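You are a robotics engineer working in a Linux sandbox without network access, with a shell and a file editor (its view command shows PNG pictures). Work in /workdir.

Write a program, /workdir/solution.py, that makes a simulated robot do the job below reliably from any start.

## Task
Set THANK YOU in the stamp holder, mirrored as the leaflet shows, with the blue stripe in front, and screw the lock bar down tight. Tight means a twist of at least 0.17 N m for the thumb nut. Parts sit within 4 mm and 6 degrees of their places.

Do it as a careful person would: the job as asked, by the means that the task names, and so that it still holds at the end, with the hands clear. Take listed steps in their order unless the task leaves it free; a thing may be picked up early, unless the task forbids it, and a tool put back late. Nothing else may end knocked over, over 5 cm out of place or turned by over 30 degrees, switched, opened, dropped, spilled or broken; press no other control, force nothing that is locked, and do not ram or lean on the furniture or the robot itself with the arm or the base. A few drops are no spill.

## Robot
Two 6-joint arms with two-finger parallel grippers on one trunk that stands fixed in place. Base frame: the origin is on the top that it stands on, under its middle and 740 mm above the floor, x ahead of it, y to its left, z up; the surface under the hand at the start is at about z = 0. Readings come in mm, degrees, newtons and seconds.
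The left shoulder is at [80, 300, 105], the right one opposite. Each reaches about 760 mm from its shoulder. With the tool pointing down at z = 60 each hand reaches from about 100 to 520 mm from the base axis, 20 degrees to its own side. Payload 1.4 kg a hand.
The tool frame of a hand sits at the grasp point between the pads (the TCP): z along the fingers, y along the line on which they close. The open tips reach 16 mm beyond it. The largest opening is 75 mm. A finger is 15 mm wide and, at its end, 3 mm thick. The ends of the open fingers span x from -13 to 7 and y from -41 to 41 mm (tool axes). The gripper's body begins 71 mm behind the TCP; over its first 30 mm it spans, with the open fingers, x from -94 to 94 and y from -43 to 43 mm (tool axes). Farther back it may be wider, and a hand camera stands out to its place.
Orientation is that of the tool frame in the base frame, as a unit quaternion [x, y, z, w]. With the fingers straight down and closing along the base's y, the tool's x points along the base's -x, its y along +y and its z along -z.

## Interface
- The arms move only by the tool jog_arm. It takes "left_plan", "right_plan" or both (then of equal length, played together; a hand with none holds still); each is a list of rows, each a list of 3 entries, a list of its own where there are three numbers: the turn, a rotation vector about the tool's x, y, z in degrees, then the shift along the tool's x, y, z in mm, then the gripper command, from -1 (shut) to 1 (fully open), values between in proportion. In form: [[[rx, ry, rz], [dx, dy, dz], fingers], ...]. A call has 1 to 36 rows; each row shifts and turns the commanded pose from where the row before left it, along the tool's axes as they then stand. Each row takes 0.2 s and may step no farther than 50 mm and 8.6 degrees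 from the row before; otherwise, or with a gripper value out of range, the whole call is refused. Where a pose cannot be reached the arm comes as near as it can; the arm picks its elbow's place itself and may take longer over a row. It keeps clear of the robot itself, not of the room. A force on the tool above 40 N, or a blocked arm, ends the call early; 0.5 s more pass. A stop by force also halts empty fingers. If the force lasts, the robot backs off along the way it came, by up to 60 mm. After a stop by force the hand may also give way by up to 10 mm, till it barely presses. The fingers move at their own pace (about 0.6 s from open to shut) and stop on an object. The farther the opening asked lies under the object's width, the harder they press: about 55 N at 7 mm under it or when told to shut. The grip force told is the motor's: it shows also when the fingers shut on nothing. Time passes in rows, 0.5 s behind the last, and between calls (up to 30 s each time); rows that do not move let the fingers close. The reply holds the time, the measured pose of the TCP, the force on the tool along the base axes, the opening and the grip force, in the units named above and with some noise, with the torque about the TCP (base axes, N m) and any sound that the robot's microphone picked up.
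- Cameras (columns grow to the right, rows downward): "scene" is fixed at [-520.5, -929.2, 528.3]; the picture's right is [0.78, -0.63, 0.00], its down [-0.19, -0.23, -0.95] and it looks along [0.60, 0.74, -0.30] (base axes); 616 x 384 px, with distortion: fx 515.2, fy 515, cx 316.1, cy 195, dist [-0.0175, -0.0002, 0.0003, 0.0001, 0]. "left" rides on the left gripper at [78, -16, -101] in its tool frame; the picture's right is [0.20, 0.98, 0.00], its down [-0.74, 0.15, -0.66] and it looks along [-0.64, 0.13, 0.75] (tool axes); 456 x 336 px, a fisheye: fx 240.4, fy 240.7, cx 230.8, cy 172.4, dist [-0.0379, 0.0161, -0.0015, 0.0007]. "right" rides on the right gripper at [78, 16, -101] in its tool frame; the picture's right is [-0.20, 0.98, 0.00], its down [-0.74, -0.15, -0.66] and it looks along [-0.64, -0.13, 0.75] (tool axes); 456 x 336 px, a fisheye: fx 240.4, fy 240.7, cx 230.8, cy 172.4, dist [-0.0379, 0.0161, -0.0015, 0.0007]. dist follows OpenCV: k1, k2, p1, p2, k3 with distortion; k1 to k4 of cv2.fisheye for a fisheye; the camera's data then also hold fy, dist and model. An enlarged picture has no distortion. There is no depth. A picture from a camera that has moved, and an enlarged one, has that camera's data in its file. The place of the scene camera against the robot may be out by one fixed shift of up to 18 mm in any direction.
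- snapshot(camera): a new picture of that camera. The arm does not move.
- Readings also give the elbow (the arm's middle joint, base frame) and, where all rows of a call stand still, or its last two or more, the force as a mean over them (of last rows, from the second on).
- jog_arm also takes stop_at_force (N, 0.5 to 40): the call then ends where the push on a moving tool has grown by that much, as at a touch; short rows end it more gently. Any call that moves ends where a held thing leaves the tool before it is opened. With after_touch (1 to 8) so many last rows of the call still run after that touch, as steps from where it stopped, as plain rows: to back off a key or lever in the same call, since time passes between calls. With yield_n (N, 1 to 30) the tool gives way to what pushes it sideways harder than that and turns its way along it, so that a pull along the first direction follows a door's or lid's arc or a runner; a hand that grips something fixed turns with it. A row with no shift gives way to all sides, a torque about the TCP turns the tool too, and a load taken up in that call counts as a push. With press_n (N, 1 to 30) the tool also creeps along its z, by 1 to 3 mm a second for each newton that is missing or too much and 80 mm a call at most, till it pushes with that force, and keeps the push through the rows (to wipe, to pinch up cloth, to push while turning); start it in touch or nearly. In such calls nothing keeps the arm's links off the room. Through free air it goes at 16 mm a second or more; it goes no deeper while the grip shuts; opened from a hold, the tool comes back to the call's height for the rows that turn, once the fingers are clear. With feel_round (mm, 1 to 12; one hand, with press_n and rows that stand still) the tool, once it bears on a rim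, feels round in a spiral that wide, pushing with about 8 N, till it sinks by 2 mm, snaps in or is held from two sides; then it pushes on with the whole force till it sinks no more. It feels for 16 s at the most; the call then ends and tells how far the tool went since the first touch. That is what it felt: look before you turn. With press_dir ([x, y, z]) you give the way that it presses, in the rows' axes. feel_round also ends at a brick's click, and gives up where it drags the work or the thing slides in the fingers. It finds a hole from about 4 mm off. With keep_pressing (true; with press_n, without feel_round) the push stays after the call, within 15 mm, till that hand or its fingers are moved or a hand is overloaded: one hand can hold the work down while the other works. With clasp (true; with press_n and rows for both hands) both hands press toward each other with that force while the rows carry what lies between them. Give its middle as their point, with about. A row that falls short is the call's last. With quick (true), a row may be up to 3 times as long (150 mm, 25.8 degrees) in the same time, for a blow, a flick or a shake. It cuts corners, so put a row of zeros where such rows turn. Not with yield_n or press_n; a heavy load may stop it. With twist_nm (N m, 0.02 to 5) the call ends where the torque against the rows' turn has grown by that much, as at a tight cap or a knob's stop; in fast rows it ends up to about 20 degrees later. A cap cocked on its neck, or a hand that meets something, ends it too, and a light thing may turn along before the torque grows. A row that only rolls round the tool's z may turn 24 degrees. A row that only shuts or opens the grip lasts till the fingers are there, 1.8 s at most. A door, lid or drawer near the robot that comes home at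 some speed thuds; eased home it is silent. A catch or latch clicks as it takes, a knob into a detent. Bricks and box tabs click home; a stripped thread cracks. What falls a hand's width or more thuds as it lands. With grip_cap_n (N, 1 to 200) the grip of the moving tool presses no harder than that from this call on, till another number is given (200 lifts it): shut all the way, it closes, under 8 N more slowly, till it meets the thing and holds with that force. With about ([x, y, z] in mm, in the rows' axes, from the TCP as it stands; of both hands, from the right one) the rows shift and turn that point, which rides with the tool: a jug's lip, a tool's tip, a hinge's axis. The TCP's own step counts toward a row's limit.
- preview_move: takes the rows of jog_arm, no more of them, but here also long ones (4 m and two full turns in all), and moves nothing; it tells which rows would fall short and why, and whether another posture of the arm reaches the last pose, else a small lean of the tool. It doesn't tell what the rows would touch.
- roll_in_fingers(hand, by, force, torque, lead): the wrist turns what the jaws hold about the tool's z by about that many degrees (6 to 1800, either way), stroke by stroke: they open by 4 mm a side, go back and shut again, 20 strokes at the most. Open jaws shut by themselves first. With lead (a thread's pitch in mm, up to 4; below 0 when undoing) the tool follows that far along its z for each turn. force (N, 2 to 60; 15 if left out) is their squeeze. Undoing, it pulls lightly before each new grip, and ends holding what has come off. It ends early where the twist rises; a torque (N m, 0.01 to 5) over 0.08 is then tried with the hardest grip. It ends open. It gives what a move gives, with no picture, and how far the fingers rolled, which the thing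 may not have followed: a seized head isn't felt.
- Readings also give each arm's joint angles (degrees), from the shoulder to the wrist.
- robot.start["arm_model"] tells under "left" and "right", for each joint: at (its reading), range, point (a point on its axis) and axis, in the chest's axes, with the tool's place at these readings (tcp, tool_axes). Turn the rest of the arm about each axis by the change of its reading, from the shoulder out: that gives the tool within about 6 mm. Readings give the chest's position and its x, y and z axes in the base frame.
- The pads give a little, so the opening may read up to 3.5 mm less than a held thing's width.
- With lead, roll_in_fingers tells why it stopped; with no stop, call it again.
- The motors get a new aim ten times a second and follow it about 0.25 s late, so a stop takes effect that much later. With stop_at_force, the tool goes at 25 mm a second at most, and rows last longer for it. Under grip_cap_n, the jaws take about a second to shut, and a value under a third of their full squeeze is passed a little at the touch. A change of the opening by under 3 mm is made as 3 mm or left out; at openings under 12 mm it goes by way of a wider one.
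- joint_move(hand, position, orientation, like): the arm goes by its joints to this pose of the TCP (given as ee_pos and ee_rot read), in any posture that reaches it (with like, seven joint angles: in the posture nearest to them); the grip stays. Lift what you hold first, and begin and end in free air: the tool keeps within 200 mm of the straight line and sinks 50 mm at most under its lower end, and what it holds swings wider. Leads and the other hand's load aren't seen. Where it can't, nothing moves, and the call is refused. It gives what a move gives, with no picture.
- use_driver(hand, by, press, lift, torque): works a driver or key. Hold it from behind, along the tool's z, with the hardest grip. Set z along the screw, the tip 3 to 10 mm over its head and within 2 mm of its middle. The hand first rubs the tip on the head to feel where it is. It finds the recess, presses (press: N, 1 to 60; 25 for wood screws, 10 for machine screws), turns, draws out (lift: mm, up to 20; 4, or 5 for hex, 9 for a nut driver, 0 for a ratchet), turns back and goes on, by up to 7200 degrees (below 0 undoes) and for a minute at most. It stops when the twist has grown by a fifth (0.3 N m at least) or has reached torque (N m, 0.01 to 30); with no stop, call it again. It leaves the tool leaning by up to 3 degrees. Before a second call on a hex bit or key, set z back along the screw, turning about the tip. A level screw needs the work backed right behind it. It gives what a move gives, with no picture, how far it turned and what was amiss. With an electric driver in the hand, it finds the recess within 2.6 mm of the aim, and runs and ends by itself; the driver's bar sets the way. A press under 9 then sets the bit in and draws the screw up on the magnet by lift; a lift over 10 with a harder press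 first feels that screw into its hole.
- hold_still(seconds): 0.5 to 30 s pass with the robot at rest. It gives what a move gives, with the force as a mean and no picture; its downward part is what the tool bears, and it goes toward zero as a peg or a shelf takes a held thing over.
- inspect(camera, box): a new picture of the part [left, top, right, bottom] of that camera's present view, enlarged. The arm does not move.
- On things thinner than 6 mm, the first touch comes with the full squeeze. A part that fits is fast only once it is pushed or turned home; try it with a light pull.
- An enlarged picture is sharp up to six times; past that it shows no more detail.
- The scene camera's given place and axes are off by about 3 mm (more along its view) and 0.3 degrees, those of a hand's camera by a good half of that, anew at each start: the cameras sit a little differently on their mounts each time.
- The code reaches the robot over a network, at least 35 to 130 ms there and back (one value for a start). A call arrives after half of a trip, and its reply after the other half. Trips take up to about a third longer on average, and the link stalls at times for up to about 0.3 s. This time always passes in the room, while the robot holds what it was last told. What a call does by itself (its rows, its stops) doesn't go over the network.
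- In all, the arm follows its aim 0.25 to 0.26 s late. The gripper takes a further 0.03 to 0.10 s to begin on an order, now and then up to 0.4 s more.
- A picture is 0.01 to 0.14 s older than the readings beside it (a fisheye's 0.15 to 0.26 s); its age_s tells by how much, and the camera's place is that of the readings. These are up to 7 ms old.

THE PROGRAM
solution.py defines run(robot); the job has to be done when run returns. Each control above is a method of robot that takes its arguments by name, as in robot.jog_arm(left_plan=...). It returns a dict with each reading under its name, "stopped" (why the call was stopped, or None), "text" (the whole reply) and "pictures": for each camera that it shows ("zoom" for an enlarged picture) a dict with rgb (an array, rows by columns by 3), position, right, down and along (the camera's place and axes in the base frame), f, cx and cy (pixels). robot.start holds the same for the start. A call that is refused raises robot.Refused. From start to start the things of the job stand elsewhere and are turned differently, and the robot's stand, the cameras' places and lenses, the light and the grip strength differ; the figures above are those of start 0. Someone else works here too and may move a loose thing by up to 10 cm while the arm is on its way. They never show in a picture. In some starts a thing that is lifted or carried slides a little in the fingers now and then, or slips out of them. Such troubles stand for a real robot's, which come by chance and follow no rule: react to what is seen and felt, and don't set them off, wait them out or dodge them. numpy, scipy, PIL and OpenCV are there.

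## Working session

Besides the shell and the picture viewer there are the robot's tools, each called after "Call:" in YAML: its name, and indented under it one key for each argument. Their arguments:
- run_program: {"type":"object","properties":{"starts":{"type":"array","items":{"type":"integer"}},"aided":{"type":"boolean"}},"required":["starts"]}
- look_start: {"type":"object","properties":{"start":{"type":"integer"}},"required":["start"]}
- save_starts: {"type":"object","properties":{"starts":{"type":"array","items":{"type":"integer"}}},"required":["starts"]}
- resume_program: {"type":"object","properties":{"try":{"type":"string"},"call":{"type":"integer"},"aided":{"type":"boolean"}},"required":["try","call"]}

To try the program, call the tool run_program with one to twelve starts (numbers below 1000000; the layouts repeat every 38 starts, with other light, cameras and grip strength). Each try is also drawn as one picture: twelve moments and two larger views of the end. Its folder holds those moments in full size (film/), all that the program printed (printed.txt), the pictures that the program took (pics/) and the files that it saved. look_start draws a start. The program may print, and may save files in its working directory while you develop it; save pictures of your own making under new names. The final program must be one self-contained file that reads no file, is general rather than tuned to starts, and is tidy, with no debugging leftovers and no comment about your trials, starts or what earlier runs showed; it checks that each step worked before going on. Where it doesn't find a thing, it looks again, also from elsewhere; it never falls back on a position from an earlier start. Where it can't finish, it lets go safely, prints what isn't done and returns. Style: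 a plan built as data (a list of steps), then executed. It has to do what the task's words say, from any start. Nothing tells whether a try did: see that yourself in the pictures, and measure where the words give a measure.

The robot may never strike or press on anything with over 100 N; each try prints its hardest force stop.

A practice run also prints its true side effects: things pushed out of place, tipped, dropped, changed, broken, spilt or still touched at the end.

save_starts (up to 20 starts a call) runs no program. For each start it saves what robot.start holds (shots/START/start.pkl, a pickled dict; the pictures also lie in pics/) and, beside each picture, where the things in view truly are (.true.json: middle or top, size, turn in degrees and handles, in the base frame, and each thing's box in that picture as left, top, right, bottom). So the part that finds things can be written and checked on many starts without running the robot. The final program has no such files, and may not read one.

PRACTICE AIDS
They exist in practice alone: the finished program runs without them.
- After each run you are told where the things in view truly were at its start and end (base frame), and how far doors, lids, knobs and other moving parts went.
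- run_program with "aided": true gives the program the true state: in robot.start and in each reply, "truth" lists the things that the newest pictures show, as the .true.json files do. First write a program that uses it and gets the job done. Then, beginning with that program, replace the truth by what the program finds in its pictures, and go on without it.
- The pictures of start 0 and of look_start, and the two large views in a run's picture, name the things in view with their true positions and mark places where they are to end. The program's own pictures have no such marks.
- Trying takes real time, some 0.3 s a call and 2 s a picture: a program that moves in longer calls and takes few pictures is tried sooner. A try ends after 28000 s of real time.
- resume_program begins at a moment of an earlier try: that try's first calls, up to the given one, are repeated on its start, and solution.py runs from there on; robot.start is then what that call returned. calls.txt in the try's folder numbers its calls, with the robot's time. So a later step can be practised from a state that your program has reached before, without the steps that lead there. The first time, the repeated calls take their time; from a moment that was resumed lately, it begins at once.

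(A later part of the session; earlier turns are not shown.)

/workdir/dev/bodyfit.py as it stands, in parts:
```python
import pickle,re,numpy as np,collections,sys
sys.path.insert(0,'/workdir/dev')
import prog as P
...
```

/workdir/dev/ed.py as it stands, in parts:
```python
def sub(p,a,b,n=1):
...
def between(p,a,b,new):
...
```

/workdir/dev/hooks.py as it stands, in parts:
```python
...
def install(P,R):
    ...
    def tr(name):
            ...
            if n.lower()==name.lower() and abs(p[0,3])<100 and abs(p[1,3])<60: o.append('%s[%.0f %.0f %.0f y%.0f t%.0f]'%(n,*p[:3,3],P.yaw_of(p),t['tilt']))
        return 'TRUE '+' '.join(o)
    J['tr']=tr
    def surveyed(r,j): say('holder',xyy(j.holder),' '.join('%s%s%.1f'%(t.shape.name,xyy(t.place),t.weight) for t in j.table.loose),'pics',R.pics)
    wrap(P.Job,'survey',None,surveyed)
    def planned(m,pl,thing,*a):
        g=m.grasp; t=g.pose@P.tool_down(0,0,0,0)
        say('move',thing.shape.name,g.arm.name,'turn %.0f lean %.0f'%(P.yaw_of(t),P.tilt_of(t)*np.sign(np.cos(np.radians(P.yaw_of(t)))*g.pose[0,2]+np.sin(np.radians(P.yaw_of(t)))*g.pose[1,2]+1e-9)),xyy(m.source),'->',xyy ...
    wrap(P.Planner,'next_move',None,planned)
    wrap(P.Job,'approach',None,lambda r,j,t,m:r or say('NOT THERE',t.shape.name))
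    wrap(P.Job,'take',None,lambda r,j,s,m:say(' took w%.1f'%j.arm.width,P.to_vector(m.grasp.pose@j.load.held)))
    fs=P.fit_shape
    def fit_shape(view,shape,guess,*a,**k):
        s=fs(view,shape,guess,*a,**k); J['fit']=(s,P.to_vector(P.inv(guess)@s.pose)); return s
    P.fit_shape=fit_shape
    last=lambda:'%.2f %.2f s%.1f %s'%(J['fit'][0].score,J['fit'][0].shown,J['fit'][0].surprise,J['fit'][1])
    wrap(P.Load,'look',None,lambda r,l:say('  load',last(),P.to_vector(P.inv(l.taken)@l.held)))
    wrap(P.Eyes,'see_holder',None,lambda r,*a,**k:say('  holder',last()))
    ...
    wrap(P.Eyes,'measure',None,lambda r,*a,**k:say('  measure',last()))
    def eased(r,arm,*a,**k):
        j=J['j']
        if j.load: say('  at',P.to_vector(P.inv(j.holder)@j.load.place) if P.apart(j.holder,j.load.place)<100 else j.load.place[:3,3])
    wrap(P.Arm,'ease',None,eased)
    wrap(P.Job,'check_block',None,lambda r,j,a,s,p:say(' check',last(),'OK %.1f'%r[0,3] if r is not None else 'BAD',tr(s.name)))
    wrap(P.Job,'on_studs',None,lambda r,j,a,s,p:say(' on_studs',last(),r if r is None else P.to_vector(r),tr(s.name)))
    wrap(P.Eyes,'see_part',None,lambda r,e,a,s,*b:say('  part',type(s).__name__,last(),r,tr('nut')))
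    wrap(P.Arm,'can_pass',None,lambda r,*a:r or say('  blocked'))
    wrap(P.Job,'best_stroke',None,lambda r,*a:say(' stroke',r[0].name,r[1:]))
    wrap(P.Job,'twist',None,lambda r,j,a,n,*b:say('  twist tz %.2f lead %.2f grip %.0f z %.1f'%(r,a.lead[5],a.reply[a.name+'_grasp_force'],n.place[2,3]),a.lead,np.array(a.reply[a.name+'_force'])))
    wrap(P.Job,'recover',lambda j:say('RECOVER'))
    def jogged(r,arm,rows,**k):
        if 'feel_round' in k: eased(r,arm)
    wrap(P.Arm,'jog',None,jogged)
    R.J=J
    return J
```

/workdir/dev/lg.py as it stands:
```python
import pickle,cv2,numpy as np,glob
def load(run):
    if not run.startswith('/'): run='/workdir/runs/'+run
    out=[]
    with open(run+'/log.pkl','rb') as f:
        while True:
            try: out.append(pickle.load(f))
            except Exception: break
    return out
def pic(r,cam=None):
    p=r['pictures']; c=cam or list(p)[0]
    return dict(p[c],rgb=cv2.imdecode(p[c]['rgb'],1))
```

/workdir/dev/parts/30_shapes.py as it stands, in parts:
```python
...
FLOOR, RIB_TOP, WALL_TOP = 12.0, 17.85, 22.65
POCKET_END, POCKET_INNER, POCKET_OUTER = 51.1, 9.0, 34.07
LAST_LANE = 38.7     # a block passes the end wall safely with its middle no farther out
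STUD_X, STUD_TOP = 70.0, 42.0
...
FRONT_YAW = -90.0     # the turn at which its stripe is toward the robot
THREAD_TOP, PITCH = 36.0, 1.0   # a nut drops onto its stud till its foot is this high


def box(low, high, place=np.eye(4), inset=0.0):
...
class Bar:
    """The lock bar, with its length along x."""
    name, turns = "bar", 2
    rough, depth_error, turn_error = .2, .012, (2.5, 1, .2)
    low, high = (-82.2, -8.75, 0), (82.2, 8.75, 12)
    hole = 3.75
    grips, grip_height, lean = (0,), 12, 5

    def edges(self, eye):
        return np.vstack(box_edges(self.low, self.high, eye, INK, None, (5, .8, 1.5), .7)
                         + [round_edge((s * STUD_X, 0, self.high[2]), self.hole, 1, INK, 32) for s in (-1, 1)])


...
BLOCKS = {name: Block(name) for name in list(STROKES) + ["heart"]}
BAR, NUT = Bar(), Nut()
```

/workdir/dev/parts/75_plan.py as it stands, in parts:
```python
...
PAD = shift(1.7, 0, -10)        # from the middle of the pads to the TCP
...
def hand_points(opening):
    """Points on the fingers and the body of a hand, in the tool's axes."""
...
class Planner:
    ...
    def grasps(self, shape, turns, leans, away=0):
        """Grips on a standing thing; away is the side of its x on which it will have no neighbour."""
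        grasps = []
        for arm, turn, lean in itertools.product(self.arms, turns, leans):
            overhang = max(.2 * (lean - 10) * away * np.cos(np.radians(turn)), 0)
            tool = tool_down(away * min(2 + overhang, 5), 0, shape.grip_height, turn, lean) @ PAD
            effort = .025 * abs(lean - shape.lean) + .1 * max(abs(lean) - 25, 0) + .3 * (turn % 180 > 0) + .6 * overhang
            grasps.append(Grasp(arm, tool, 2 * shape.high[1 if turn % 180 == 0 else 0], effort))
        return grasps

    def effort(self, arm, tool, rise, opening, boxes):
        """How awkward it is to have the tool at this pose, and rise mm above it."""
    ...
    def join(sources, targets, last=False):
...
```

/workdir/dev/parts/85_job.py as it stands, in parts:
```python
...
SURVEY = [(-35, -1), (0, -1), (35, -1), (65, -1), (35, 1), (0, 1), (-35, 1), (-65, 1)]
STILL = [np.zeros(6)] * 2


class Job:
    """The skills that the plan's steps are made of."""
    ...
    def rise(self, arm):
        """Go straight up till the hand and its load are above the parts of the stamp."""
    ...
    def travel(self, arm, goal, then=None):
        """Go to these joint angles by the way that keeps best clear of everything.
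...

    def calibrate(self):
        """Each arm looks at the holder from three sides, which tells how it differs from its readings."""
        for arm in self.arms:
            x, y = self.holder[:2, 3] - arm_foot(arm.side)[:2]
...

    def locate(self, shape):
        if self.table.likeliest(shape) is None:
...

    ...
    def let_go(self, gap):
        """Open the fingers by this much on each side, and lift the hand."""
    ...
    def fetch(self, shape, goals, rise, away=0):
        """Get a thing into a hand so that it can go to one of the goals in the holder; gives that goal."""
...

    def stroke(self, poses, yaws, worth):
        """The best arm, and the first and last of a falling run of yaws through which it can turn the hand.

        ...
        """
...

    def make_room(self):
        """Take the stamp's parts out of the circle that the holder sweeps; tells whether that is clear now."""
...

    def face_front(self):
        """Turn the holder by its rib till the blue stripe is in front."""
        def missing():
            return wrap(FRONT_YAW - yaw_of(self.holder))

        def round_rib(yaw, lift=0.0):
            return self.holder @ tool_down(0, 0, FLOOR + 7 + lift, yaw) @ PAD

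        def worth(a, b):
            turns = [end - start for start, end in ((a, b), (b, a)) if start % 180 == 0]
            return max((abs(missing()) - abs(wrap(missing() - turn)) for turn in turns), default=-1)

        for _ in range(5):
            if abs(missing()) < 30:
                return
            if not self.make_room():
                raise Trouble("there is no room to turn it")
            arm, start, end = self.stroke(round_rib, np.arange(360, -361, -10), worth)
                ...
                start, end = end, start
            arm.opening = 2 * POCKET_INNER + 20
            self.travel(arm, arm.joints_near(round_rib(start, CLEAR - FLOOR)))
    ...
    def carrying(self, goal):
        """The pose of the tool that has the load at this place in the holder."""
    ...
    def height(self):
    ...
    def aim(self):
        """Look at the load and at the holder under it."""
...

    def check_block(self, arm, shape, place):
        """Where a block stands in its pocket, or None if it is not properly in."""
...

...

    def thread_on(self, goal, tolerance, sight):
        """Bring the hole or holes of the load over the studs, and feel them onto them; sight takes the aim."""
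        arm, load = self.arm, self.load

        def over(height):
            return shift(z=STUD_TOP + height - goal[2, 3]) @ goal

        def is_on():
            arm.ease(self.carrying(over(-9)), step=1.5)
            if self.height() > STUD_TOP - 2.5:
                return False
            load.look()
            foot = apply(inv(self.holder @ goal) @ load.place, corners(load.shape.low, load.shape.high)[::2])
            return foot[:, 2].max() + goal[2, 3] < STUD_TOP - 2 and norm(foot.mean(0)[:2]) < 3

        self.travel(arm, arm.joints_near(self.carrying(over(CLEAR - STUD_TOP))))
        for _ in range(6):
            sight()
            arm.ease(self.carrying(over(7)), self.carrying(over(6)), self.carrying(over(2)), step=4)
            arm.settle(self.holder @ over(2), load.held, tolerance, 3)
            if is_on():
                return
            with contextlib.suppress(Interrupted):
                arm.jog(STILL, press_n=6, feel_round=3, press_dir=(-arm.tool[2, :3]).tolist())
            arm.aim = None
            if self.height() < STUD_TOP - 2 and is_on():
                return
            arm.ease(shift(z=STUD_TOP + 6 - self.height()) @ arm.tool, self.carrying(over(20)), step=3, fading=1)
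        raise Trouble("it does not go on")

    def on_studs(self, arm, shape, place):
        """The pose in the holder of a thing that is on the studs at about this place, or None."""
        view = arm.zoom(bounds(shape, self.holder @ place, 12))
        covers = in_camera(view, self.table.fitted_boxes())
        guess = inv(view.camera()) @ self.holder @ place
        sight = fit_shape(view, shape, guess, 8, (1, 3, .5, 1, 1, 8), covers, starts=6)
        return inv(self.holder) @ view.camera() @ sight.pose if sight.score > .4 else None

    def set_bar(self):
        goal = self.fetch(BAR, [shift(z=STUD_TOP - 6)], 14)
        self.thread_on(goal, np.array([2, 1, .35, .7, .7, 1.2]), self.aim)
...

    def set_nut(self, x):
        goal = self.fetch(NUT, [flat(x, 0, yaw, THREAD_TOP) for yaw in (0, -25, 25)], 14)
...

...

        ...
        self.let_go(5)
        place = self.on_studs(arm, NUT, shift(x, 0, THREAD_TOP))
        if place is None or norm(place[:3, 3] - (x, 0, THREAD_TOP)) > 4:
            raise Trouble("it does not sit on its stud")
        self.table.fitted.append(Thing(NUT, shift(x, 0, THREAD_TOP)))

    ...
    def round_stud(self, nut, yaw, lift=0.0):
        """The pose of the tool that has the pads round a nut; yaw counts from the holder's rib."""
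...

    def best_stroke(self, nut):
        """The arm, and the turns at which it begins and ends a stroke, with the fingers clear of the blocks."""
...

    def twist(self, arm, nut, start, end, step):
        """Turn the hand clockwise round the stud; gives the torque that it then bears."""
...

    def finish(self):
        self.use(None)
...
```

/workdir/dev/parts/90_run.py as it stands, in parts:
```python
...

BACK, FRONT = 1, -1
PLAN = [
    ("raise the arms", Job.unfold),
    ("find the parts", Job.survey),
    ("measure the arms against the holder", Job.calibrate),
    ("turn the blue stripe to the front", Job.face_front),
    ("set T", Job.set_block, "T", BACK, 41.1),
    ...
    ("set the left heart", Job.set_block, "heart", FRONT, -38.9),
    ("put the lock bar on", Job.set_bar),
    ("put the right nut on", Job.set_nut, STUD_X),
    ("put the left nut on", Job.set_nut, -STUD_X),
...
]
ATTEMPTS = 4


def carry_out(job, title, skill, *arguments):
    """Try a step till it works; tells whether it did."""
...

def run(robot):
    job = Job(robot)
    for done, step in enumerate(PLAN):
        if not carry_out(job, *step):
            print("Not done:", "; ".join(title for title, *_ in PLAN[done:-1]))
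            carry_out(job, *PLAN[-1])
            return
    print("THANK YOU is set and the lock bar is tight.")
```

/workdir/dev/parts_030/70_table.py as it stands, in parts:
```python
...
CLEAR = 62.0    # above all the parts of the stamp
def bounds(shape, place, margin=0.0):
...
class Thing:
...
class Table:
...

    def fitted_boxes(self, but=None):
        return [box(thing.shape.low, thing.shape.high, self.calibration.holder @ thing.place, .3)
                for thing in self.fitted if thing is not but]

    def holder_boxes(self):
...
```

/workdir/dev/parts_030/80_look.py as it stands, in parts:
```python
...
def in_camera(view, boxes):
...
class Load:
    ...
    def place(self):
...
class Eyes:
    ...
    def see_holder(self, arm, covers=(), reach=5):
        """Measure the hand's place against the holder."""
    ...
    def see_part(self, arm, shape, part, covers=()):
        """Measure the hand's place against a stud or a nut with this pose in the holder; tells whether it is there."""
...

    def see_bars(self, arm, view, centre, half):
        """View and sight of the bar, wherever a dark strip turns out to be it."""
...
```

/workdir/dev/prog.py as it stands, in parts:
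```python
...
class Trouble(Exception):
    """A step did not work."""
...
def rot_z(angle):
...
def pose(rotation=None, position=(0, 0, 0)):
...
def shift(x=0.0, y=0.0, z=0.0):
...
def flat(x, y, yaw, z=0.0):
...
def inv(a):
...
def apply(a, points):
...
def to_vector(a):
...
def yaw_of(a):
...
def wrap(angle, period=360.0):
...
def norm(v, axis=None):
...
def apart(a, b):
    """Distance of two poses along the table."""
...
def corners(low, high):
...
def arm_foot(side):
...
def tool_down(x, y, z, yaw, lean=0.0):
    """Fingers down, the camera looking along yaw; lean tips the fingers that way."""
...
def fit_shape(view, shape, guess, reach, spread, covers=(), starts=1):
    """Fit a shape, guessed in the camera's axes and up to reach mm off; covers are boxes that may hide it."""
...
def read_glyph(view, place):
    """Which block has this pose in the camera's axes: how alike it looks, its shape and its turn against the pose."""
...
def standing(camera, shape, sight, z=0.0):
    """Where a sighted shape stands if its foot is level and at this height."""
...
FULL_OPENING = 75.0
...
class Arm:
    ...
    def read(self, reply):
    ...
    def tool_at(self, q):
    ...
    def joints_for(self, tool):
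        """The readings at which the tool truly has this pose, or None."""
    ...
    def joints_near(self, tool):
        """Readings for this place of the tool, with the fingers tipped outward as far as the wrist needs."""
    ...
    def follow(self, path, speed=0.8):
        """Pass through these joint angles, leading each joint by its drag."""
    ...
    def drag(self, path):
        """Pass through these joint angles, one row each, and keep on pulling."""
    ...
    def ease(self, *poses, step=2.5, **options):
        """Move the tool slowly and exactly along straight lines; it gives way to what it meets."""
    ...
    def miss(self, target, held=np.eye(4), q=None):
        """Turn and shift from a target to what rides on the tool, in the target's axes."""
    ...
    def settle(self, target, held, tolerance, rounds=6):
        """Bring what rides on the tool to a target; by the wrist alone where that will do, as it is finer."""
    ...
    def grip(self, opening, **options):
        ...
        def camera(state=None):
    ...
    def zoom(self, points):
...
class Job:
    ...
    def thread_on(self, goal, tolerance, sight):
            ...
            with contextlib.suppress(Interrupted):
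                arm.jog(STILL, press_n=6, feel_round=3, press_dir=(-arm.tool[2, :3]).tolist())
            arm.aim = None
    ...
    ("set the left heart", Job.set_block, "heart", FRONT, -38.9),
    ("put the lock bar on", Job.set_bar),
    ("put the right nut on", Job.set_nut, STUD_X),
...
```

```bash
cd /workdir; for s in 3 6 8; do echo == $s; sed -n '/put the right nut on/,/tighten the right/p' runs/030_start$s/out.txt | grep -a 'on_studs\|nut on:' | cut -c1-190; python - <<E
import sys; sys.path.insert(0,'dev')
from lg import *
L=load('030_start$s')
for i,(n,k,r,_) in enumerate(L):
    for t in r.get('truth') or []:
        if 'bar' in t['name'] and 'centre' in t and t['centre'][2]>22 and t['centre'][2]<45: print(i,t['centre'][2],t['tilt'],end='; ')
print()
E
done 2>&1 | cut -c1-900; python dev/pics.py 030_start8 3 1686-1690; grep -n "1686\|1687\|1688" runs/030_start8/calls.txt | cut -c1-300
```

```text
== 3
 732 1401  on_studs 0.72 1.00 s0.0 [-0.1 -0.6  0.  -0.2  0.2  0.6] [-0.1 -0.6  0.  69.8  0.2 36.6] TRUE nut[70 -0 42 y-16 t0]
 756 1446  on_studs 0.74 1.00 s0.0 [-0.2 -0.1  0.  -1.3  0.4  0.7] [ -0.2  -0.1   0.  -71.3   0.4  36.7] TRUE nut[70 -0 42 y-16 t0] nut[-70 0 42 y-147 t0]
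693 36.0 0; 694 36.0 0; 695 36.0 0; 696 36.0 0; 697 36.0 0; 698 36.0 0; 699 36.0 0; 700 36.0 0; 701 36.0 0; 702 36.0 0; 703 36.0 0; 704 36.0 0; 705 36.0 0; 706 36.0 0; 707 36.0 0; 708 36.0 0; 709 36.0 0; 710 36.0 0; 711 36.0 0; 712 36.0 0; 713 36.0 0; 714 36.0 0; 715 36.0 0; 716 24.0 0; 717 24.0 0; 718 24.0 0; 719 24.0 0; 720 24.0 0; 721 24.0 0; 722 24.0 0; 723 24.0 0; 724 24.0 0; 725 24.0 0; 726 24.0 0; 727 24.0 0; 728 24.0 0; 729 24.0 0; 730 24.0 0; 731 24.0 0; 732 24.0 0; 733 24.0 0; 734 24.0 0; 735 24.0 0; 736 24.0 0; 737 24.0 0; 738 24.0 0; 739 24.0 0; 740 24.0 0; 741 24.0 0; 742 24.0 0; 743 24.0 0; 744 24.0 0; 745 24.0 0; 746 24.0 0; 747 24.0 0; 748 24.0 0; 749 24.0 0; 750 24.0 0; 751 24.0 0; 752 24.0 0; 753 24.0 0; 754 24.0 0; 755 24.0 0; 756 24.0 0; 757 24.0 0; 758 24.0 0; 759 24.0 0; 760 24.0 0; 761 24.0 0; 762 24.0 0; 763 24.0 0; 764 24.0 0; 765 24.0 0; 766 24.0 0; 767 24.0 0; 
== 6
1016 1832  on_studs 0.75 1.00 s0.0 [-0.2  0.1 -0.   0.3  0.7  1.2] [-0.2  0.1 -0.  70.3  0.7 37.2] TRUE nut[70 0 42 y148 t0]
1046 1879  on_studs 0.76 1.00 s0.0 [-0.1  0.2  0.  -0.2 -0.8  0.2] [ -0.1   0.2   0.  -70.2  -0.8  36.2] TRUE nut[-70 -0 42 y131 t0] nut[70 0 42 y148 t0]
636 24.0 1; 965 44.0 0; 966 44.0 0; 967 36.0 0; 968 36.0 0; 969 36.0 0; 970 36.0 0; 971 36.0 0; 972 36.0 0; 973 36.0 0; 974 36.0 0; 975 36.0 0; 976 36.0 0; 977 36.0 0; 978 36.0 0; 979 36.0 0; 980 36.0 0; 981 36.0 0; 982 36.0 0; 983 36.0 0; 984 36.0 0; 985 36.0 0; 986 36.0 0; 987 36.0 0; 988 36.0 0; 989 36.0 0; 990 36.0 0; 991 36.0 1; 992 36.0 1; 993 36.0 1; 994 36.0 0; 995 36.0 0; 996 36.0 0; 997 36.0 0; 998 36.0 0; 999 36.0 0; 1000 36.0 1; 1001 24.0 0; 1002 24.0 0; 1003 24.0 0; 1004 24.0 0; 1005 24.0 0; 1006 24.0 0; 1007 24.0 0; 1008 24.0 0; 1009 24.0 0; 1010 24.0 0; 1011 24.0 0; 1012 24.0 0; 1013 24.0 0; 1014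 24.0 0; 1015 24.0 0; 1016 24.0 0; 1017 24.0 0; 1018 24.0 0; 1019 24.0 0; 1020 24.0 0; 1021 24.0 0; 1022 24.0 0; 1023 24.0 0; 1024 24.0 0; 1025 24.0 0; 1026 24.0 0; 1027 24.0 0; 1028 24.0 0; 1029 24.0 0; 1030 24.0 0; 1031 24.0 0; 1032 24.0 0; 1033 24.0 0; 1034 24.0 0; 1035 24.0 0; 
== 8
put the right nut on: the grip missed it
1741 1095  on_studs 0.57 1.00 s0.0 [-0.1  1.1 -0.   0.  -0.1  0.6] [-0.1  1.1 -0.  70.  -0.1 36.6] TRUE nut[69 1 42 y-61 t0]
1775 1168  on_studs 0.74 1.00 s0.0 [-0.1 -0.6 -0.  -0.3  0.3  0.8] [ -0.1  -0.6  -0.  -70.3   0.3  36.8] TRUE nut[-71 0 42 y76 t0] nut[69 1 42 y-61 t0]
1687 36.0 0; 1688 36.0 0; 1689 36.0 0; 1690 36.0 0; 1691 36.0 0; 1692 36.0 0; 1693 36.0 0; 1694 36.0 0; 1695 36.0 0; 1696 36.0 0; 1697 36.0 0; 1698 36.0 0; 1699 36.0 0; 1700 36.0 0; 1701 36.0 0; 1702 36.0 0; 1703 36.0 0; 1704 36.0 0; 1705 36.0 0; 1706 36.0 0; 1707 36.0 0; 1708 36.0 0; 1709 36.0 0; 1710 36.0 0; 1711 36.0 0; 1712 36.0 0; 1713 36.0 0; 1714 36.0 0; 1715 36.0 0; 1716 36.0 0; 1717 36.0 0; 1718 36.0 0; 1719 36.0 0; 1720 36.0 0; 1721 36.0 1; 1722 36.0 1; 1723 36.0 1; 1724 36.0 1; 1725 36.0 1; 1726 28.0 7; 1727 28.0 7; 1728 28.0 7; 1729 28.0 7; 1730 28.0 7; 1731 28.0 7; 1732 28.0 7; 1733 28.0 7; 1734 28.0 7; 1735 28.0 7; 1736 28.0 7; 1737 28.0 7; 1738 28.0 7; 1739 28.0 7; 1740 28.0 7; 1741 28.0 7; 1742 28.0 7; 1743 28.0 7; 1744 28.0 7; 1745 28.0 7; 1746 28.0 7; 1747 28.0 7; 1748 28.0 7; 1749 28.0 7; 1750 28.0 7; 1751 28.0 7; 1752 28.0 7; 1753 28.0 7; 1754 28.0 7; 1755 28.0 7; 175
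1686:1686 957.5 s inspect
1687:1687 958.8 s jog_arm
1688:1688 960.8 s jog_arm
```

View /tmp/a.png

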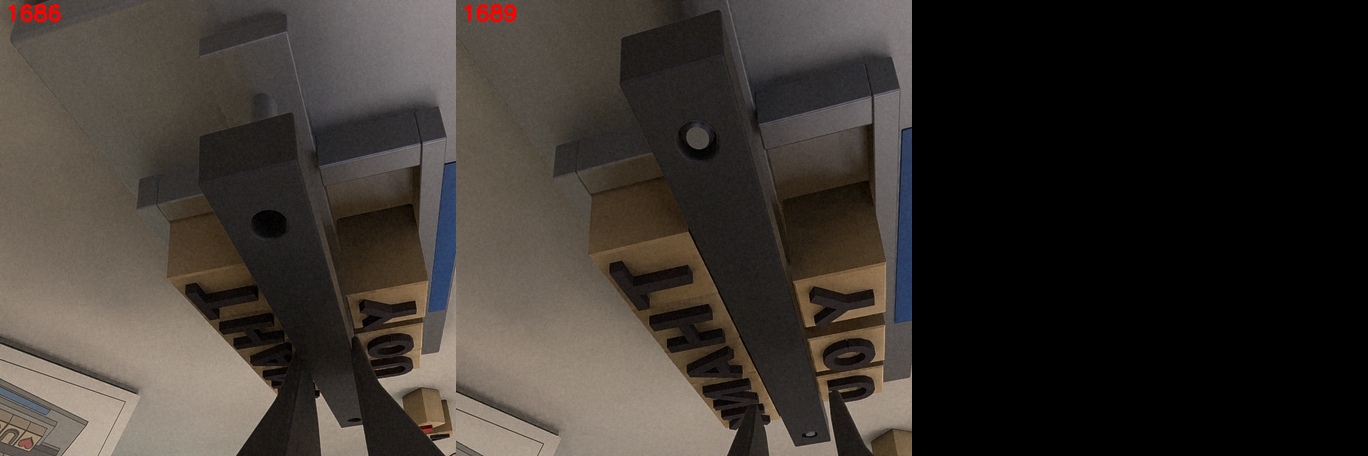

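```bash
cd /workdir; cat > dev/barlog.py <<'E'
import sys,re; sys.path.insert(0,'/workdir/dev')
from lg import *
import prog as P
for run in sys.argv[1:]:
    L=load(run); txt=open('/workdir/runs/'+run+'/out.txt').read()
    txt=txt[txt.index('put the lock bar on'):]; txt=txt[:txt.index('put the right nut')] if 'put the right nut' in txt else txt
    print('==',run); H=None
    for i,(n,k,r,_) in enumerate(L):
        for t in r.get('truth') or []:
            if 'holder' in t['name']: H=P.flat(*t['centre'][:2],t['yaw'])@P.shift(y=3.5)
    for l in txt.split('\n'):
        m=re.match(r'\s*(\d+)\s+\d+\s+(at|move|load) (.*)',l)
        if not m: continue
        i=int(m[1]); T=[t for t in L[i][2].get('truth') or [] if 'bar' in t['name']]
        if m[2]=='move': print(l[10:80]); continue
        if m[2]=='at' and T:
            v=[float(x) for x in re.findall(r'-?\d+\.\d*',m[3])]
            if len(v)==6 and v[5]<47:
                t=T[0]; p=P.inv(H)@P.flat(*t['centre'][:2],t['yaw'],t['centre'][2]-6)
                print(i,'F' if 'feel_round' in L[i][1] else ' ','est %5.1f %4.1f %4.1f | true %5.1f %4.1f %2.0f yaw %.0f'%(*v[3:],*p[:3,3],P.wrap(P.yaw_of(p),180)))
E
python dev/barlog.py 030_start10 030_start3 030_start5 030_start6 030_start8 | cut -c1-90 | pr -2 -t -w 170
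```

```text
== 030_start10									     821   est	-0.6 -0.6 44.8 | true  -0.0 -1.5 46 yaw 1
move bar right turn 180 lean 30 (458 -73 -96) -> (343 -20 -87) effort		     822   est	-0.5 -0.7 40.7 | true  -0.0 -1.5 42 yaw 1
517   est   1.7 -1.1 43.2 | true   2.0 -2.6 44 yaw 0				     823 F est	-0.3  2.0 41.2 | true  -0.1 -0.5 42 yaw 0
521   est  -1.6	 2.5 41.9 | true  -0.7	1.5 42 yaw 0				     828   est	-0.9 -1.0 44.8 | true  -1.0 -1.5 46 yaw 1
522 F est  -1.0	 3.2 41.7 | true  -0.7	1.5 42 yaw 0				     830   est	 1.9  1.5 40.2 | true	0.9  1.5 42 yaw 1
528   est   0.9 -1.1 42.5 | true   2.0 -2.6 43 yaw 0				     833   est	-0.1  1.4 34.3 | true  -0.1  0.5 36 yaw 1
529   est   1.5 -0.3 42.5 | true   2.1 -1.6 43 yaw 0				     == 030_start6
530   est   1.2	 0.9 42.6 | true   1.2 -0.6 43 yaw 0				     move bar right turn 180 lean 30 (371 28 -104) -> (258 51 -89) effort 1
531   est   2.0 -0.6 42.7 | true   3.1 -1.7 43 yaw 0				     566   est	 2.6  0.1 41.8 | true	6.0  0.5 45 yaw 1
532   est  -0.3	 2.7 42.0 | true   0.3	1.5 42 yaw 0				     567   est	 1.3 -1.4 43.2 | true	5.0 -0.5 46 yaw 1
533 F est  -3.4	 0.8 39.7 | true  -0.8	0.5 40 yaw 0				     570   est	-0.3  1.5 39.3 | true	3.0  2.5 42 yaw 1
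535   est  -1.6	 2.2 39.5 | true  -0.8	0.5 40 yaw 0				     572 F est	-0.7  3.1 40.1 | true	1.0  1.5 42 yaw 3
539   est   1.9	 0.0 43.6 | true   3.1 -1.7 44 yaw 0				     578   est	 2.0 -0.2 44.6 | true	4.0  0.5 47 yaw 1
543   est  -0.9	 1.7 39.3 | true   0.2	0.5 40 yaw 0				     579   est	 2.1  0.0 42.1 | true	5.0  0.5 45 yaw 1
== 030_start3									     580   est	 1.9 -0.5 41.6 | true	4.0  0.5 44 yaw 1
move bar left turn 0 lean 30 (473 194 -78) -> (308 108 -90) effort 30.		     581   est	 1.4 -0.7 43.0 | true	4.0  0.5 46 yaw 1
646   est  -1.6 -1.9 43.1 | true  -1.0 -2.5 43 yaw 0				     582   est	-2.2  1.9 39.9 | true	1.0  2.5 42 yaw 1
648   est   0.7	 0.2 39.8 | true   1.0	0.5 40 yaw 0				     583 F est	-2.1  4.1 39.7 | true	0.0  2.5 42 yaw 1
649 F est   0.8	 0.6 39.2 | true   1.0	0.5 40 yaw 0				     585   est	-3.9  2.8 39.9 | true  -1.0  3.5 42 yaw 1
651   est   1.0	 0.1 39.7 | true   1.0	0.5 40 yaw 0				     589   est	 1.4 -0.3 43.5 | true	3.0  0.5 46 yaw 1
655   est  -1.4 -1.2 42.6 | true  -1.0 -1.5 43 yaw 0				     593   est	-1.5  1.5 40.0 | true	1.0  2.5 42 yaw 1
657   est   0.7	 0.5 39.4 | true   1.0	0.5 40 yaw 0				     594 F est	-3.1  2.8 39.4 | true  -1.0  3.5 42 yaw 1
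659 F est   1.2	 0.7 38.7 | true   1.0	0.5 39 yaw 0				     596   est	-3.5  2.8 40.2 | true  -1.0  3.5 42 yaw 1
661   est   0.8	 0.5 39.5 | true   1.0	0.5 40 yaw 0				     600   est	 1.9 -0.6 42.5 | true	4.0  0.5 45 yaw 1
667   est   0.9 -2.3 45.3 | true   1.0 -1.5 46 yaw 0				     604   est	-1.3  1.7 40.1 | true	1.0  2.5 42 yaw 1
668   est  -0.5 -0.6 43.6 | true  -1.0 -0.5 44 yaw 0				     605 F est	-1.6  4.4 39.3 | true	0.0  2.5 42 yaw 2
669   est   1.0	 0.4 39.5 | true   1.0	0.5 40 yaw 0				     607   est	-3.3  1.8 40.1 | true  -1.0  2.5 42 yaw 1
671 F est   1.6	 0.7 38.8 | true   1.0	0.5 40 yaw 0				     611   est	 2.6 -0.9 42.8 | true	5.0  0.5 45 yaw 1
673   est   1.7	 0.3 39.4 | true   1.0	0.5 40 yaw 0				     615   est	-1.7  1.6 39.8 | true	1.0  2.5 42 yaw 1
678   est  -2.4 -0.9 42.3 | true  -3.0 -0.5 42 yaw 0				     616 F est	-1.7  4.6 39.0 | true	0.0  3.5 42 yaw 1
679   est  -1.4 -0.9 42.7 | true  -2.0 -0.5 43 yaw 0				     618   est	-2.8  1.8 40.0 | true  -1.0  2.5 42 yaw 1
682   est   1.0	 1.0 41.5 | true   0.0	1.5 42 yaw 0				     622   est	 2.1 -1.0 42.2 | true	4.0 -0.5 45 yaw 1
683 F est   2.3	 0.7 39.2 | true   1.0	0.5 40 yaw 0				     623   est	 2.1 -0.5 43.1 | true	4.0  0.5 46 yaw 1
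685   est   2.0 -0.0 39.2 | true   1.0	0.5 40 yaw 0				     625   est	-1.6  2.2 40.0 | true	0.0  3.5 42 yaw 1
690   est   0.3	 0.2 44.4 | true   0.0	0.5 45 yaw 0				     626 F est	-1.3  4.9 38.8 | true  -1.0  3.5 42 yaw 1
691   est   1.2	 0.6 39.1 | true   1.0	0.5 40 yaw 0				     628   est	-3.1  2.3 40.2 | true  -1.0  3.5 42 yaw 1
== 030_start5									     637   est	48.2 -73.6 -1.5 | true	51.0 -72.5  1 yaw 0
move bar right turn 180 lean 30 (463 16 -87) -> (349 15 -89) effort 24		     move bar right turn 180 lean 10 (185 1 -90) -> (258 50 -89) effort 0.3
move bar right turn 180 lean 30 (463 17 -87) -> (349 15 -89) effort 33		     move bar left turn 0 lean 10 (183 1 -90) -> (258 50 -89) effort 0.1 la
move bar left turn 0 lean 10 (469 25 -87) -> (349 15 -89) effort 50.8		     956   est	-1.2 -0.0 43.1 | true  -2.0  1.5 43 yaw 2
803   est  -0.4 -0.3 43.2 | true  -1.1 -0.5 44 yaw 1				     958   est	 0.6  1.9 41.8 | true  -1.0  3.5 42 yaw 2
804   est   0.2	 2.4 40.8 | true  -0.1	2.5 42 yaw 1				     959 F est	 2.9  1.4 41.1 | true	1.0  3.5 41 yaw 2
805 F est  -1.3	 4.4 40.1 | true  -0.1	2.5 42 yaw 1				     964   est	-0.6 -0.0 44.1 | true  -2.0  1.5 44 yaw 2
811   est  -0.0 -0.4 45.3 | true  -0.1 -0.5 46 yaw 1				     965   est	 1.0  1.1 38.1 | true  -1.0  2.5 38 yaw 2
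812   est  -0.4 -0.1 43.4 | true  -1.1 -0.5 45 yaw 1				     == 030_start8
813   est   1.0	 1.6 40.6 | true   0.9	1.5 42 yaw 1				     move bar right turn 180 lean 30 (414 -143 -100) -> (290 -29 -100) effo
814 F est   3.0	 1.3 39.6 | true   0.9	2.5 41 yaw 2				     1681   est	  2.8 -1.4 42.9 | true	 2.6 -1.0 43 yaw 0
816   est  -0.0	 2.2 40.3 | true  -0.1	1.5 42 yaw 1				     1685   est	 -0.6  1.4 38.6 | true	-0.9  1.4 39 yaw 0
```

```bash
cd /workdir
cat > /tmp/e.py <<'E'
import sys; sys.path.insert(0,'/workdir/dev')
from ed import *
J='85_job.py'
between(J,"    def calibrate(self):","    def locate(",'''    def viewpoints(self, point):
        """Bring a camera over a point from one side after another, with the nearer arm first; gives the arm each time."""
        for arm in sorted(self.arms, key=lambda arm: norm(point - arm_foot(arm.side)[:2])):
            x, y = point - arm_foot(arm.side)[:2]
            for roll, z in ((0, 120), (-70, 95), (70, 95)) if np.hypot(x, y) < 560 else ():
                with contextlib.suppress(Blocked):
                    arm.opening = FULL_OPENING
                    self.travel(arm, arm.joints_near(tool_down(*point, z, np.degrees(np.arctan2(y, x)) + roll)))
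                    yield arm

    def calibrate(self):
        """Each arm looks at the holder from three sides, which tells how it differs from its readings."""
        for arm in self.viewpoints(self.holder[:2, 3]):
            self.eyes.see_holder(arm, reach=10)

''')
between(J,"    def stroke(self","    def make_room",'''    def best_stroke(self, tool_at, strokes):
        """Choose an arm and one of the strokes: each is its worth and its first and last yaw, in whole tens."""
        best = (0, None)
        for arm in self.arms:
            efforts = {yaw: self.planner.effort(arm, tool_at(yaw), 15, 34, []) for yaw in range(0, 360, 10)}
            for worth, start, end in strokes:
                worst = max(efforts[yaw % 360] for yaw in range(min(start, end), max(start, end) + 1, 10))
                best = max(best, (worth - min(10 * worst, worth - 1 / (1 + worst)), arm, start, end), key=lambda option: option[0])
        if best[1] is None:
            raise Trouble("it is out of reach")
        return best[1:]

''')
sub(J,"worth - min(10 * worst, worth - 1 / (1 + worst))","worth / (1 + worst / 15)")
between(J,"        def missing():","            arm.opening = 2 * POCKET_INNER",'''        def round_rib(yaw, lift=0.0):
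            return self.holder @ tool_down(0, 0, FLOOR + 7 + lift, yaw) @ PAD

        for _ in range(5):
            missing = wrap(FRONT_YAW - yaw_of(self.holder))
            if abs(missing) < 30:
                return
            if not self.make_room():
                raise Trouble("there is no room to turn it")
            arm, start, end = self.best_stroke(round_rib, [(abs(missing) - abs(wrap(missing - turn)), start, start + turn)
                                                           for start in (0, 180) for turn in range(-220, 221, 10)])
''')
between(J,"    def check_block(","    def thread_on(",'''    def row_of(self, row):
        return [thing for thing in self.table.fitted if thing.place[1, 3] * row > 0]

    def confirm(self, blocks):
        """Look from one place after another till these blocks were seen to sit in their pockets; gives those that do not."""
        for arm in itertools.chain([self.arm], self.viewpoints(self.holder[:2, 3])):
            self.eyes.see_holder(arm)
            seen = self.eyes.see_blocks(arm, blocks)
            blocks = [block for block in blocks if block not in seen]
            if not blocks:
                break
        return blocks

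    def set_block(self, name, row, x):
        """Stand a block in a pocket: down beside its neighbour onto the rib, out to the wall, then down and home."""
        shape, middle = BLOCKS[name], row * (POCKET_INNER + POCKET_OUTER) / 2
        neighbour = min(self.row_of(row), key=lambda other: abs(other.place[0, 3] - x), default=None)
        away = np.sign(x - neighbour.place[0, 3]) if neighbour else -1
        self.fetch(shape, [shift(x, middle, FLOOR)], 38, away)
        arm = self.arm

        def at(along, outward, z):
            return self.carrying(shift(along, middle + row * outward, z))

        self.travel(arm, arm.joints_near(at(x, -2.5, CLEAR)))
        for _ in range(4):
            self.aim()
            high = min(x, LAST_LANE)
            if neighbour:
                self.eyes.see_blocks(arm, [neighbour], [box(shape.low, shape.high, self.load.place)])
                high = away * max(away * x, away * neighbour.place[0, 3] + 24)
            low = np.clip(high, -LAST_LANE, LAST_LANE)
            arm.ease(at(high, -2.5, 51), step=4, fading=3)
            self.aim()
            arm.ease(at(high, -2.5, 48), at(high, -2.5, 27), fading=2)
            if self.height() < 33:
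                arm.ease(at(low, -2.5, 26), at(low, -2.5, 25), at(low, -2.5, 16), at(low, 2, 15.5), at(low, 2, 9),
                         at(x + 1.5, 1.5, 9))
                if self.height() < FLOOR + 3:
                    break
            arm.ease(at(low, -1, 30), at(high, -1, 55), step=4, fading=2)
        else:
            raise Trouble("it does not go in")
        block = Thing(shape, shift((inv(self.holder) @ self.load.place)[0, 3], middle, FLOOR))
        self.let_go(6.5)
        self.table.fitted.append(block)
        if self.confirm([block]):
            self.table.fitted.remove(block)
            raise Trouble("it does not sit in its pocket")

    def check_rows(self):
        for row in (FRONT, BACK):
            amiss = self.confirm(self.row_of(row))
            if amiss:
                raise Trouble(" and ".join(block.shape.name for block in amiss) + " not seen in place")

    def rub(self, tool_at, has_sunk):
        """Move the tool round in ever wider rings till what it presses on has sunk."""
        for radius in (1.5, 3, 4.5):
            if not has_sunk():
                self.arm.ease(*[tool_at(*rot_z(angle)[:2, 0] * radius) for angle in range(0, 361, 45)], step=1.6, fading=2)

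''')
between(J,"    def thread_on(","    def set_nut(",'''    def thread_on(self, goal, tolerance, sight):
        """Bring the hole or holes of the load over the studs, and feel them onto them; sight takes the aim."""
        arm, load = self.arm, self.load

        def over(height, x=0.0, y=0.0):
            return shift(x, y, STUD_TOP + height - goal[2, 3]) @ goal

        def has_sunk():
            return self.height() < STUD_TOP - 3.3

        self.travel(arm, arm.joints_near(self.carrying(over(CLEAR - STUD_TOP))))
        for _ in range(4):
            sight()
            arm.ease(self.carrying(over(8)), self.carrying(over(7)), self.carrying(over(3)), step=4)
            arm.settle(self.holder @ over(3), load.held, tolerance, 2)
            arm.ease(self.carrying(over(-6)), step=1.5, fading=3)
            self.rub(lambda x, y: self.carrying(over(-6, x, y)), has_sunk)
            arm.ease(self.carrying(over(-10)), step=2, fading=4)
            if has_sunk():
                load.look()
                foot = apply(inv(self.holder @ goal) @ load.place, corners(load.shape.low, load.shape.high)[::2])
                if foot[:, 2].max() + goal[2, 3] < STUD_TOP - 1 and norm(foot.mean(0)[:2]) < 4.5:
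                    return
            arm.ease(shift(z=STUD_TOP + 6 - self.height()) @ arm.tool, self.carrying(over(20)), step=3, fading=1)
        raise Trouble("it does not go on")

    def set_bar(self):
        goal = self.fetch(BAR, [shift(z=STUD_TOP - 6)], 14)
        self.thread_on(goal, np.array([2, 1, .35, 1, 1, 1.5]), self.aim)
        self.let_go(2)
        self.table.fitted.append(Thing(BAR, shift(z=RIB_TOP)))

    def press_bar(self):
        """Push the bar down its studs with the shut fingers, and feel that it lies on the rib."""
        arm, top = self.arm, RIB_TOP + BAR.high[2]
        turned = inv(self.holder) @ arm.tool
        tips = hand_points(0) @ turned[:3, :3].T
        lowest = tips[tips[:, 2].argmin()]
        lowest[1] = 16 * turned[1, 2]

        def tips_at(x, y, z):
            return self.holder @ pose(turned[:3, :3], (x, y, z) - lowest)

        def has_sunk():
            return arm.tool[2, 3] + lowest[2] < top + 3.5

        arm.grip(0)
        arm.ease(tips_at(0, 0, 56), tips_at(0, 0, 52), tips_at(0, 0, top - 8), step=4, fading=4)
        self.rub(lambda x, y: tips_at(x, y, top - 6), has_sunk)
        down = has_sunk()
        arm.ease(tips_at(0, 0, 52), step=6, fading=1)
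        self.rise(arm)
        if not down:
            raise Trouble("it does not go down")

''')
sub(J,'''        place = self.on_studs(arm, NUT, shift(x, 0, THREAD_TOP))
        if place is None or norm(place[:3, 3] - (x, 0, THREAD_TOP)) > 4:
            raise Trouble("it does not sit on its stud")
''','''        if not any(self.eyes.see_part(arm, NUT, shift(x, 0, THREAD_TOP))
                   for arm in itertools.chain([arm], self.viewpoints(apply(self.holder, (x, 0, 0))[:2]))):
            raise Trouble("it does not sit on its stud")
''')
between(J,"    def best_stroke(self, nut):","    def twist(","")
between(J,"    def twist(","    def finish(",'''    def twist(self, arm, nut, start, end):
        """Turn a nut clockwise from one yaw of the hand to another; gives the torque that the hand then bears."""
        yaws = np.linspace(start, end, int((start - end) / 8) + 2)
        arm.drag([arm.joints_for(self.round_stud(nut, yaw)) for yaw in yaws[1:]])
        nut.place[2, 3] = max(nut.place[2, 3] - (start - end) / 360 * PITCH, NUT_SEAT)
        return arm.reply[arm.name + "_ft_torque"][2]

    def regrip(self, arm, nut, yaw, look):
        """Open the fingers, lift them clear, turn the hand back to yaw and take hold of the nut again."""
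        if arm is not self.arm or apart(arm.tool, self.round_stud(nut, yaw)) > 12 or arm.opening > 0:
            arm.opening = 2 * NUT.radius + 8
            self.travel(arm, arm.joints_near(self.round_stud(nut, yaw, 30)))
            self.eyes.see_holder(arm)
            look = True
        else:
            arm.grip(2 * NUT.radius + 8)
            now = yaw + wrap(yaw_of(arm.tool @ inv(self.round_stud(nut, yaw))) + 135) - 135
            arm.follow([arm.joints_near(self.round_stud(nut, now, 15))], .4)
            arm.follow([arm.joints_near(self.round_stud(nut, turn, 15)) for turn in np.linspace(now, yaw, 8)], 1)
        if look and not self.eyes.see_part(arm, NUT, nut.place):
            self.eyes.see_holder(arm)
        arm.ease(self.round_stud(nut, yaw, 11), self.round_stud(nut, yaw, 10), self.round_stud(nut, yaw), step=4, fading=5)
        if abs(arm.miss(self.round_stud(nut, yaw))[3:]).max() > 4:
            raise Trouble("the fingers did not get round the nut")
        arm.grip(0, grip_cap_n=200)
        if not -4 < arm.width - 2 * NUT.radius < 1.5:
            raise Trouble("the grip missed the nut")

    def tighten(self, x):
        """Screw a nut down stroke by stroke, till two grips in a row have met the torque."""
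        nut = next(thing for thing in self.table.fitted if thing.shape is NUT and thing.place[0, 3] == x)

        def aslant(yaw):
            return max(abs(wrap(yaw, 180)) - 25, 0)

        arm, start, end = self.best_stroke(functools.partial(self.round_stud, nut), [
            (span - 1.5 * (aslant(start) + aslant(start - span)), start, start - span)
            for start in range(0, 360, 10) for span in range(60, 240, 10)])
        was_tight = False
        for stroke in range(int(12 * 360 / (start - end))):
            self.regrip(arm, nut, start, stroke % 2 == 0)
            yaw, torque = start, RUBBING if was_tight else 0
            while yaw > end and torque < TIGHT:
                step = 7 if torque >= RUBBING else 24 if nut.place[2, 3] < NUT_SEAT + 2 else 80
                torque = self.twist(arm, nut, yaw, max(yaw - step, end))
                yaw -= step
            if torque >= TIGHT and was_tight and start - yaw < 90:
                return self.let_go(4)
            was_tight = torque >= TIGHT
        raise Trouble("it does not get tight")

''')
sub(J,'''STILL = [np.zeros(6)] * 2
''','''BACK, FRONT = 1, -1
RUBBING, TIGHT = .14, .38       # torques in N m as read; the wrist's own friction makes up to 0.1 of them
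''')
sub('90_run.py','BACK, FRONT = 1, -1\n','')
sub('90_run.py','''    ("put the lock bar on", Job.set_bar),
''','''    ("check both rows", Job.check_rows),
    ("put the lock bar on", Job.set_bar),
    ("press the lock bar down", Job.press_bar),
''')
between('90_run.py','def run(robot):','','''def run(robot):
    job, undone = Job(robot), []
    for title, skill, *arguments in PLAN:
        stuck = any(other not in DISPENSABLE for _, other in undone)
        if stuck and skill is not Job.finish or not carry_out(job, title, skill, *arguments):
            undone.append((title, skill))
    print("Not done: " + "; ".join(title for title, _ in undone) if undone else "THANK YOU is set and the lock bar is tight.")
''')
sub('90_run.py','ATTEMPTS = 4\n','DISPENSABLE = (Job.face_front, Job.check_rows, Job.press_bar)     # the rest is still worth doing without these\nATTEMPTS = 4\n')
sub('30_shapes.py','THREAD_TOP, PITCH = 36.0, 1.0   # a nut drops onto its stud till its foot is this high\n','THREAD_TOP, PITCH = 36.0, 1.0   # a nut drops onto its stud till its foot is this high\nNUT_SEAT = 29.85      # and is screwed down to this height\n')
sub('30_shapes.py','(0,), 12, 5','(0,), 12.5, 5')
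sub('75_plan.py','''            tool = tool_down(away * min(2 + overhang, 5), 0, shape.grip_height, turn, lean) @ PAD
''','''            height = shape.grip_height + .09 * abs(lean)
            tool = tool_down(away * min(2 + overhang, 5), 0, height, turn, lean) @ PAD
''')
sub('80_look.py','''    def see_bars(self''','''    def see_blocks(self, arm, blocks, covers=()):
        """Measure how far along its row each of these fitted blocks stands; gives those seen to sit properly."""
        holder, seated = self.calibration.holder, []
        view = arm.zoom(np.vstack([bounds(block.shape, holder @ block.place, 14) for block in blocks]))
        for block in blocks if view else ():
            hiding = in_camera(view, list(covers) + self.table.holder_boxes())
            for x in block.place[0, 3] + np.array([0, 6, -6, 12, -12]):
                guess = shift(np.clip(x, 10 - POCKET_END, POCKET_END - 10), block.place[1, 3], FLOOR)
                beside = [box(block.shape.low, block.shape.high, holder @ guess @ shift(20.5 * side), .3)
                          for side in {np.sign(other.place[0, 3] - block.place[0, 3]) for other in self.table.fitted
                                       if other is not block and apart(other.place, block.place) < 27}]
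                others = in_camera(view, beside + self.table.fitted_boxes(block.place))
                sight = fit_shape(view, block.shape, inv(view.camera()) @ holder @ guess, 4, (2, 2, 3, 3, 2, 3), hiding + others, 3)
                off = to_vector(inv(holder @ guess) @ standing(view.camera(), block.shape, sight, FLOOR))
                likeness, shape, turn = read_glyph(view, sight.pose)
                if likeness > .7 and shape is block.shape and turn % (360 / shape.turns) == 0 \\
                        and abs(off[4]) < 2.4 and abs(off[2]) < 5:
                    block.place = guess @ shift(off[3])
                    seated.append(block)
                    break
        return seated

    def see_bars(self''')
sub('70_table.py','''    def fitted_boxes(self, but=None):
        return [box(thing.shape.low, thing.shape.high, self.calibration.holder @ thing.place, .3)
                for thing in self.fitted if thing is not but]''','''    def fitted_boxes(self, but=None):
        """All but those at and beside this place in the holder."""
        return [box(thing.shape.low, thing.shape.high, self.calibration.holder @ thing.place, .3)
                for thing in self.fitted if but is None or apart(thing.place, but) > 27]''')
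H='/workdir/dev/hooks.py'; s=open(H).read()
import re
s=re.sub(r"    wrap\(P.Job,'check_block'.*\n    wrap\(P.Job,'on_studs'.*\n","""    wrap(P.Eyes,'see_blocks',None,lambda r,e,a,bs,*c:say(' blocks',' '.join('%s %.1f%s %s'%(b.shape.name,b.place[0,3],'' if b in r else ' UNSEEN',tr(b.shape.name)[5:]) for b in bs)))
    wrap(P.Job,'press_bar',None,lambda r,j:say(' pressed',tr('bar')))
    wrap(P.Job,'rub',None,lambda r,j,*a:say('  rubbed tcp z %.1f'%j.arm.tool[2,3],tr(j.load.shape.name if j.load else 'bar')))
""",s)
s=s.replace("wrap(P.Arm,'can_pass',None,lambda r,*a:r or say('  blocked'))","wrap(P.Arm,'passable',None,lambda r,a,p:r==len(p) or say('  blocked',r,len(p)))")
s=s.replace("""say('  twist tz %.2f lead %.2f grip %.0f z %.1f'%(r,a.lead[5],a.reply[a.name+'_grasp_force'],n.place[2,3]),a.lead,np.array(a.reply[a.name+'_force']))""","""say('  twist tz %.2f z %.1f to %d'%(r,n.place[2,3],b[1]))""")
s=s.replace("    wrap(P.Planner,'next_move',None,planned)\n","    wrap(P.Planner,'next_move',None,planned); wrap(P.Planner,'aside',None,planned)\n")
s=re.sub(r"    def jogged.*\n.*\n    wrap\(P.Arm,'jog',None,jogged\)\n","",s)
open(H,'w').write(s)
E
python /tmp/e.py && python dev/build.py && python -c "
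import sys; sys.path.insert(0,'dev'); import prog"; cat dev/build.py; grep -n "see_part" dev/prog.py; grep -a -h 'part Nut' runs/030_*/out.txt | awk '{print $5,$6,$7}' | sort | awk 'NR%8==1' | tr '\n' ';'
```

```text
import glob
src='\n\n'.join(open(f).read().strip('\n')+'\n' for f in sorted(glob.glob('/workdir/dev/parts/*.py')))
open('/workdir/dev/prog.py','w').write(src)
compile(src,'prog.py','exec')
1437:    def see_part(self, arm, shape, part, covers=()):
1940:            self.eyes.see_part(arm, STUD, shift(x, 0, STUD_TOP), [box(NUT.low, NUT.high, self.load.place)])
1944:        if not any(self.eyes.see_part(arm, NUT, shift(x, 0, THREAD_TOP))
1974:        if look and not self.eyes.see_part(arm, NUT, nut.place):
0.67 0.94 s0.5;0.68 1.00 s1.2;0.69 1.00 s1.1;0.70 1.00 s0.7;0.71 1.00 s0.4;0.71 1.00 s0.9;0.72 1.00 s0.4;0.72 1.00 s0.6;0.73 0.94 s0.4;0.73 1.00 s0.4;0.73 1.00 s0.7;0.73 1.00 s0.8;0.74 0.92 s0.5;0.74 1.00 s0.5;0.74 1.00 s0.7;0.74 1.00 s1.8;0.75 1.00 s0.4;0.75 1.00 s0.7;0.76 1.00 s0.2;0.76 1.00 s0.6;0.77 1.00 s0.5;
```

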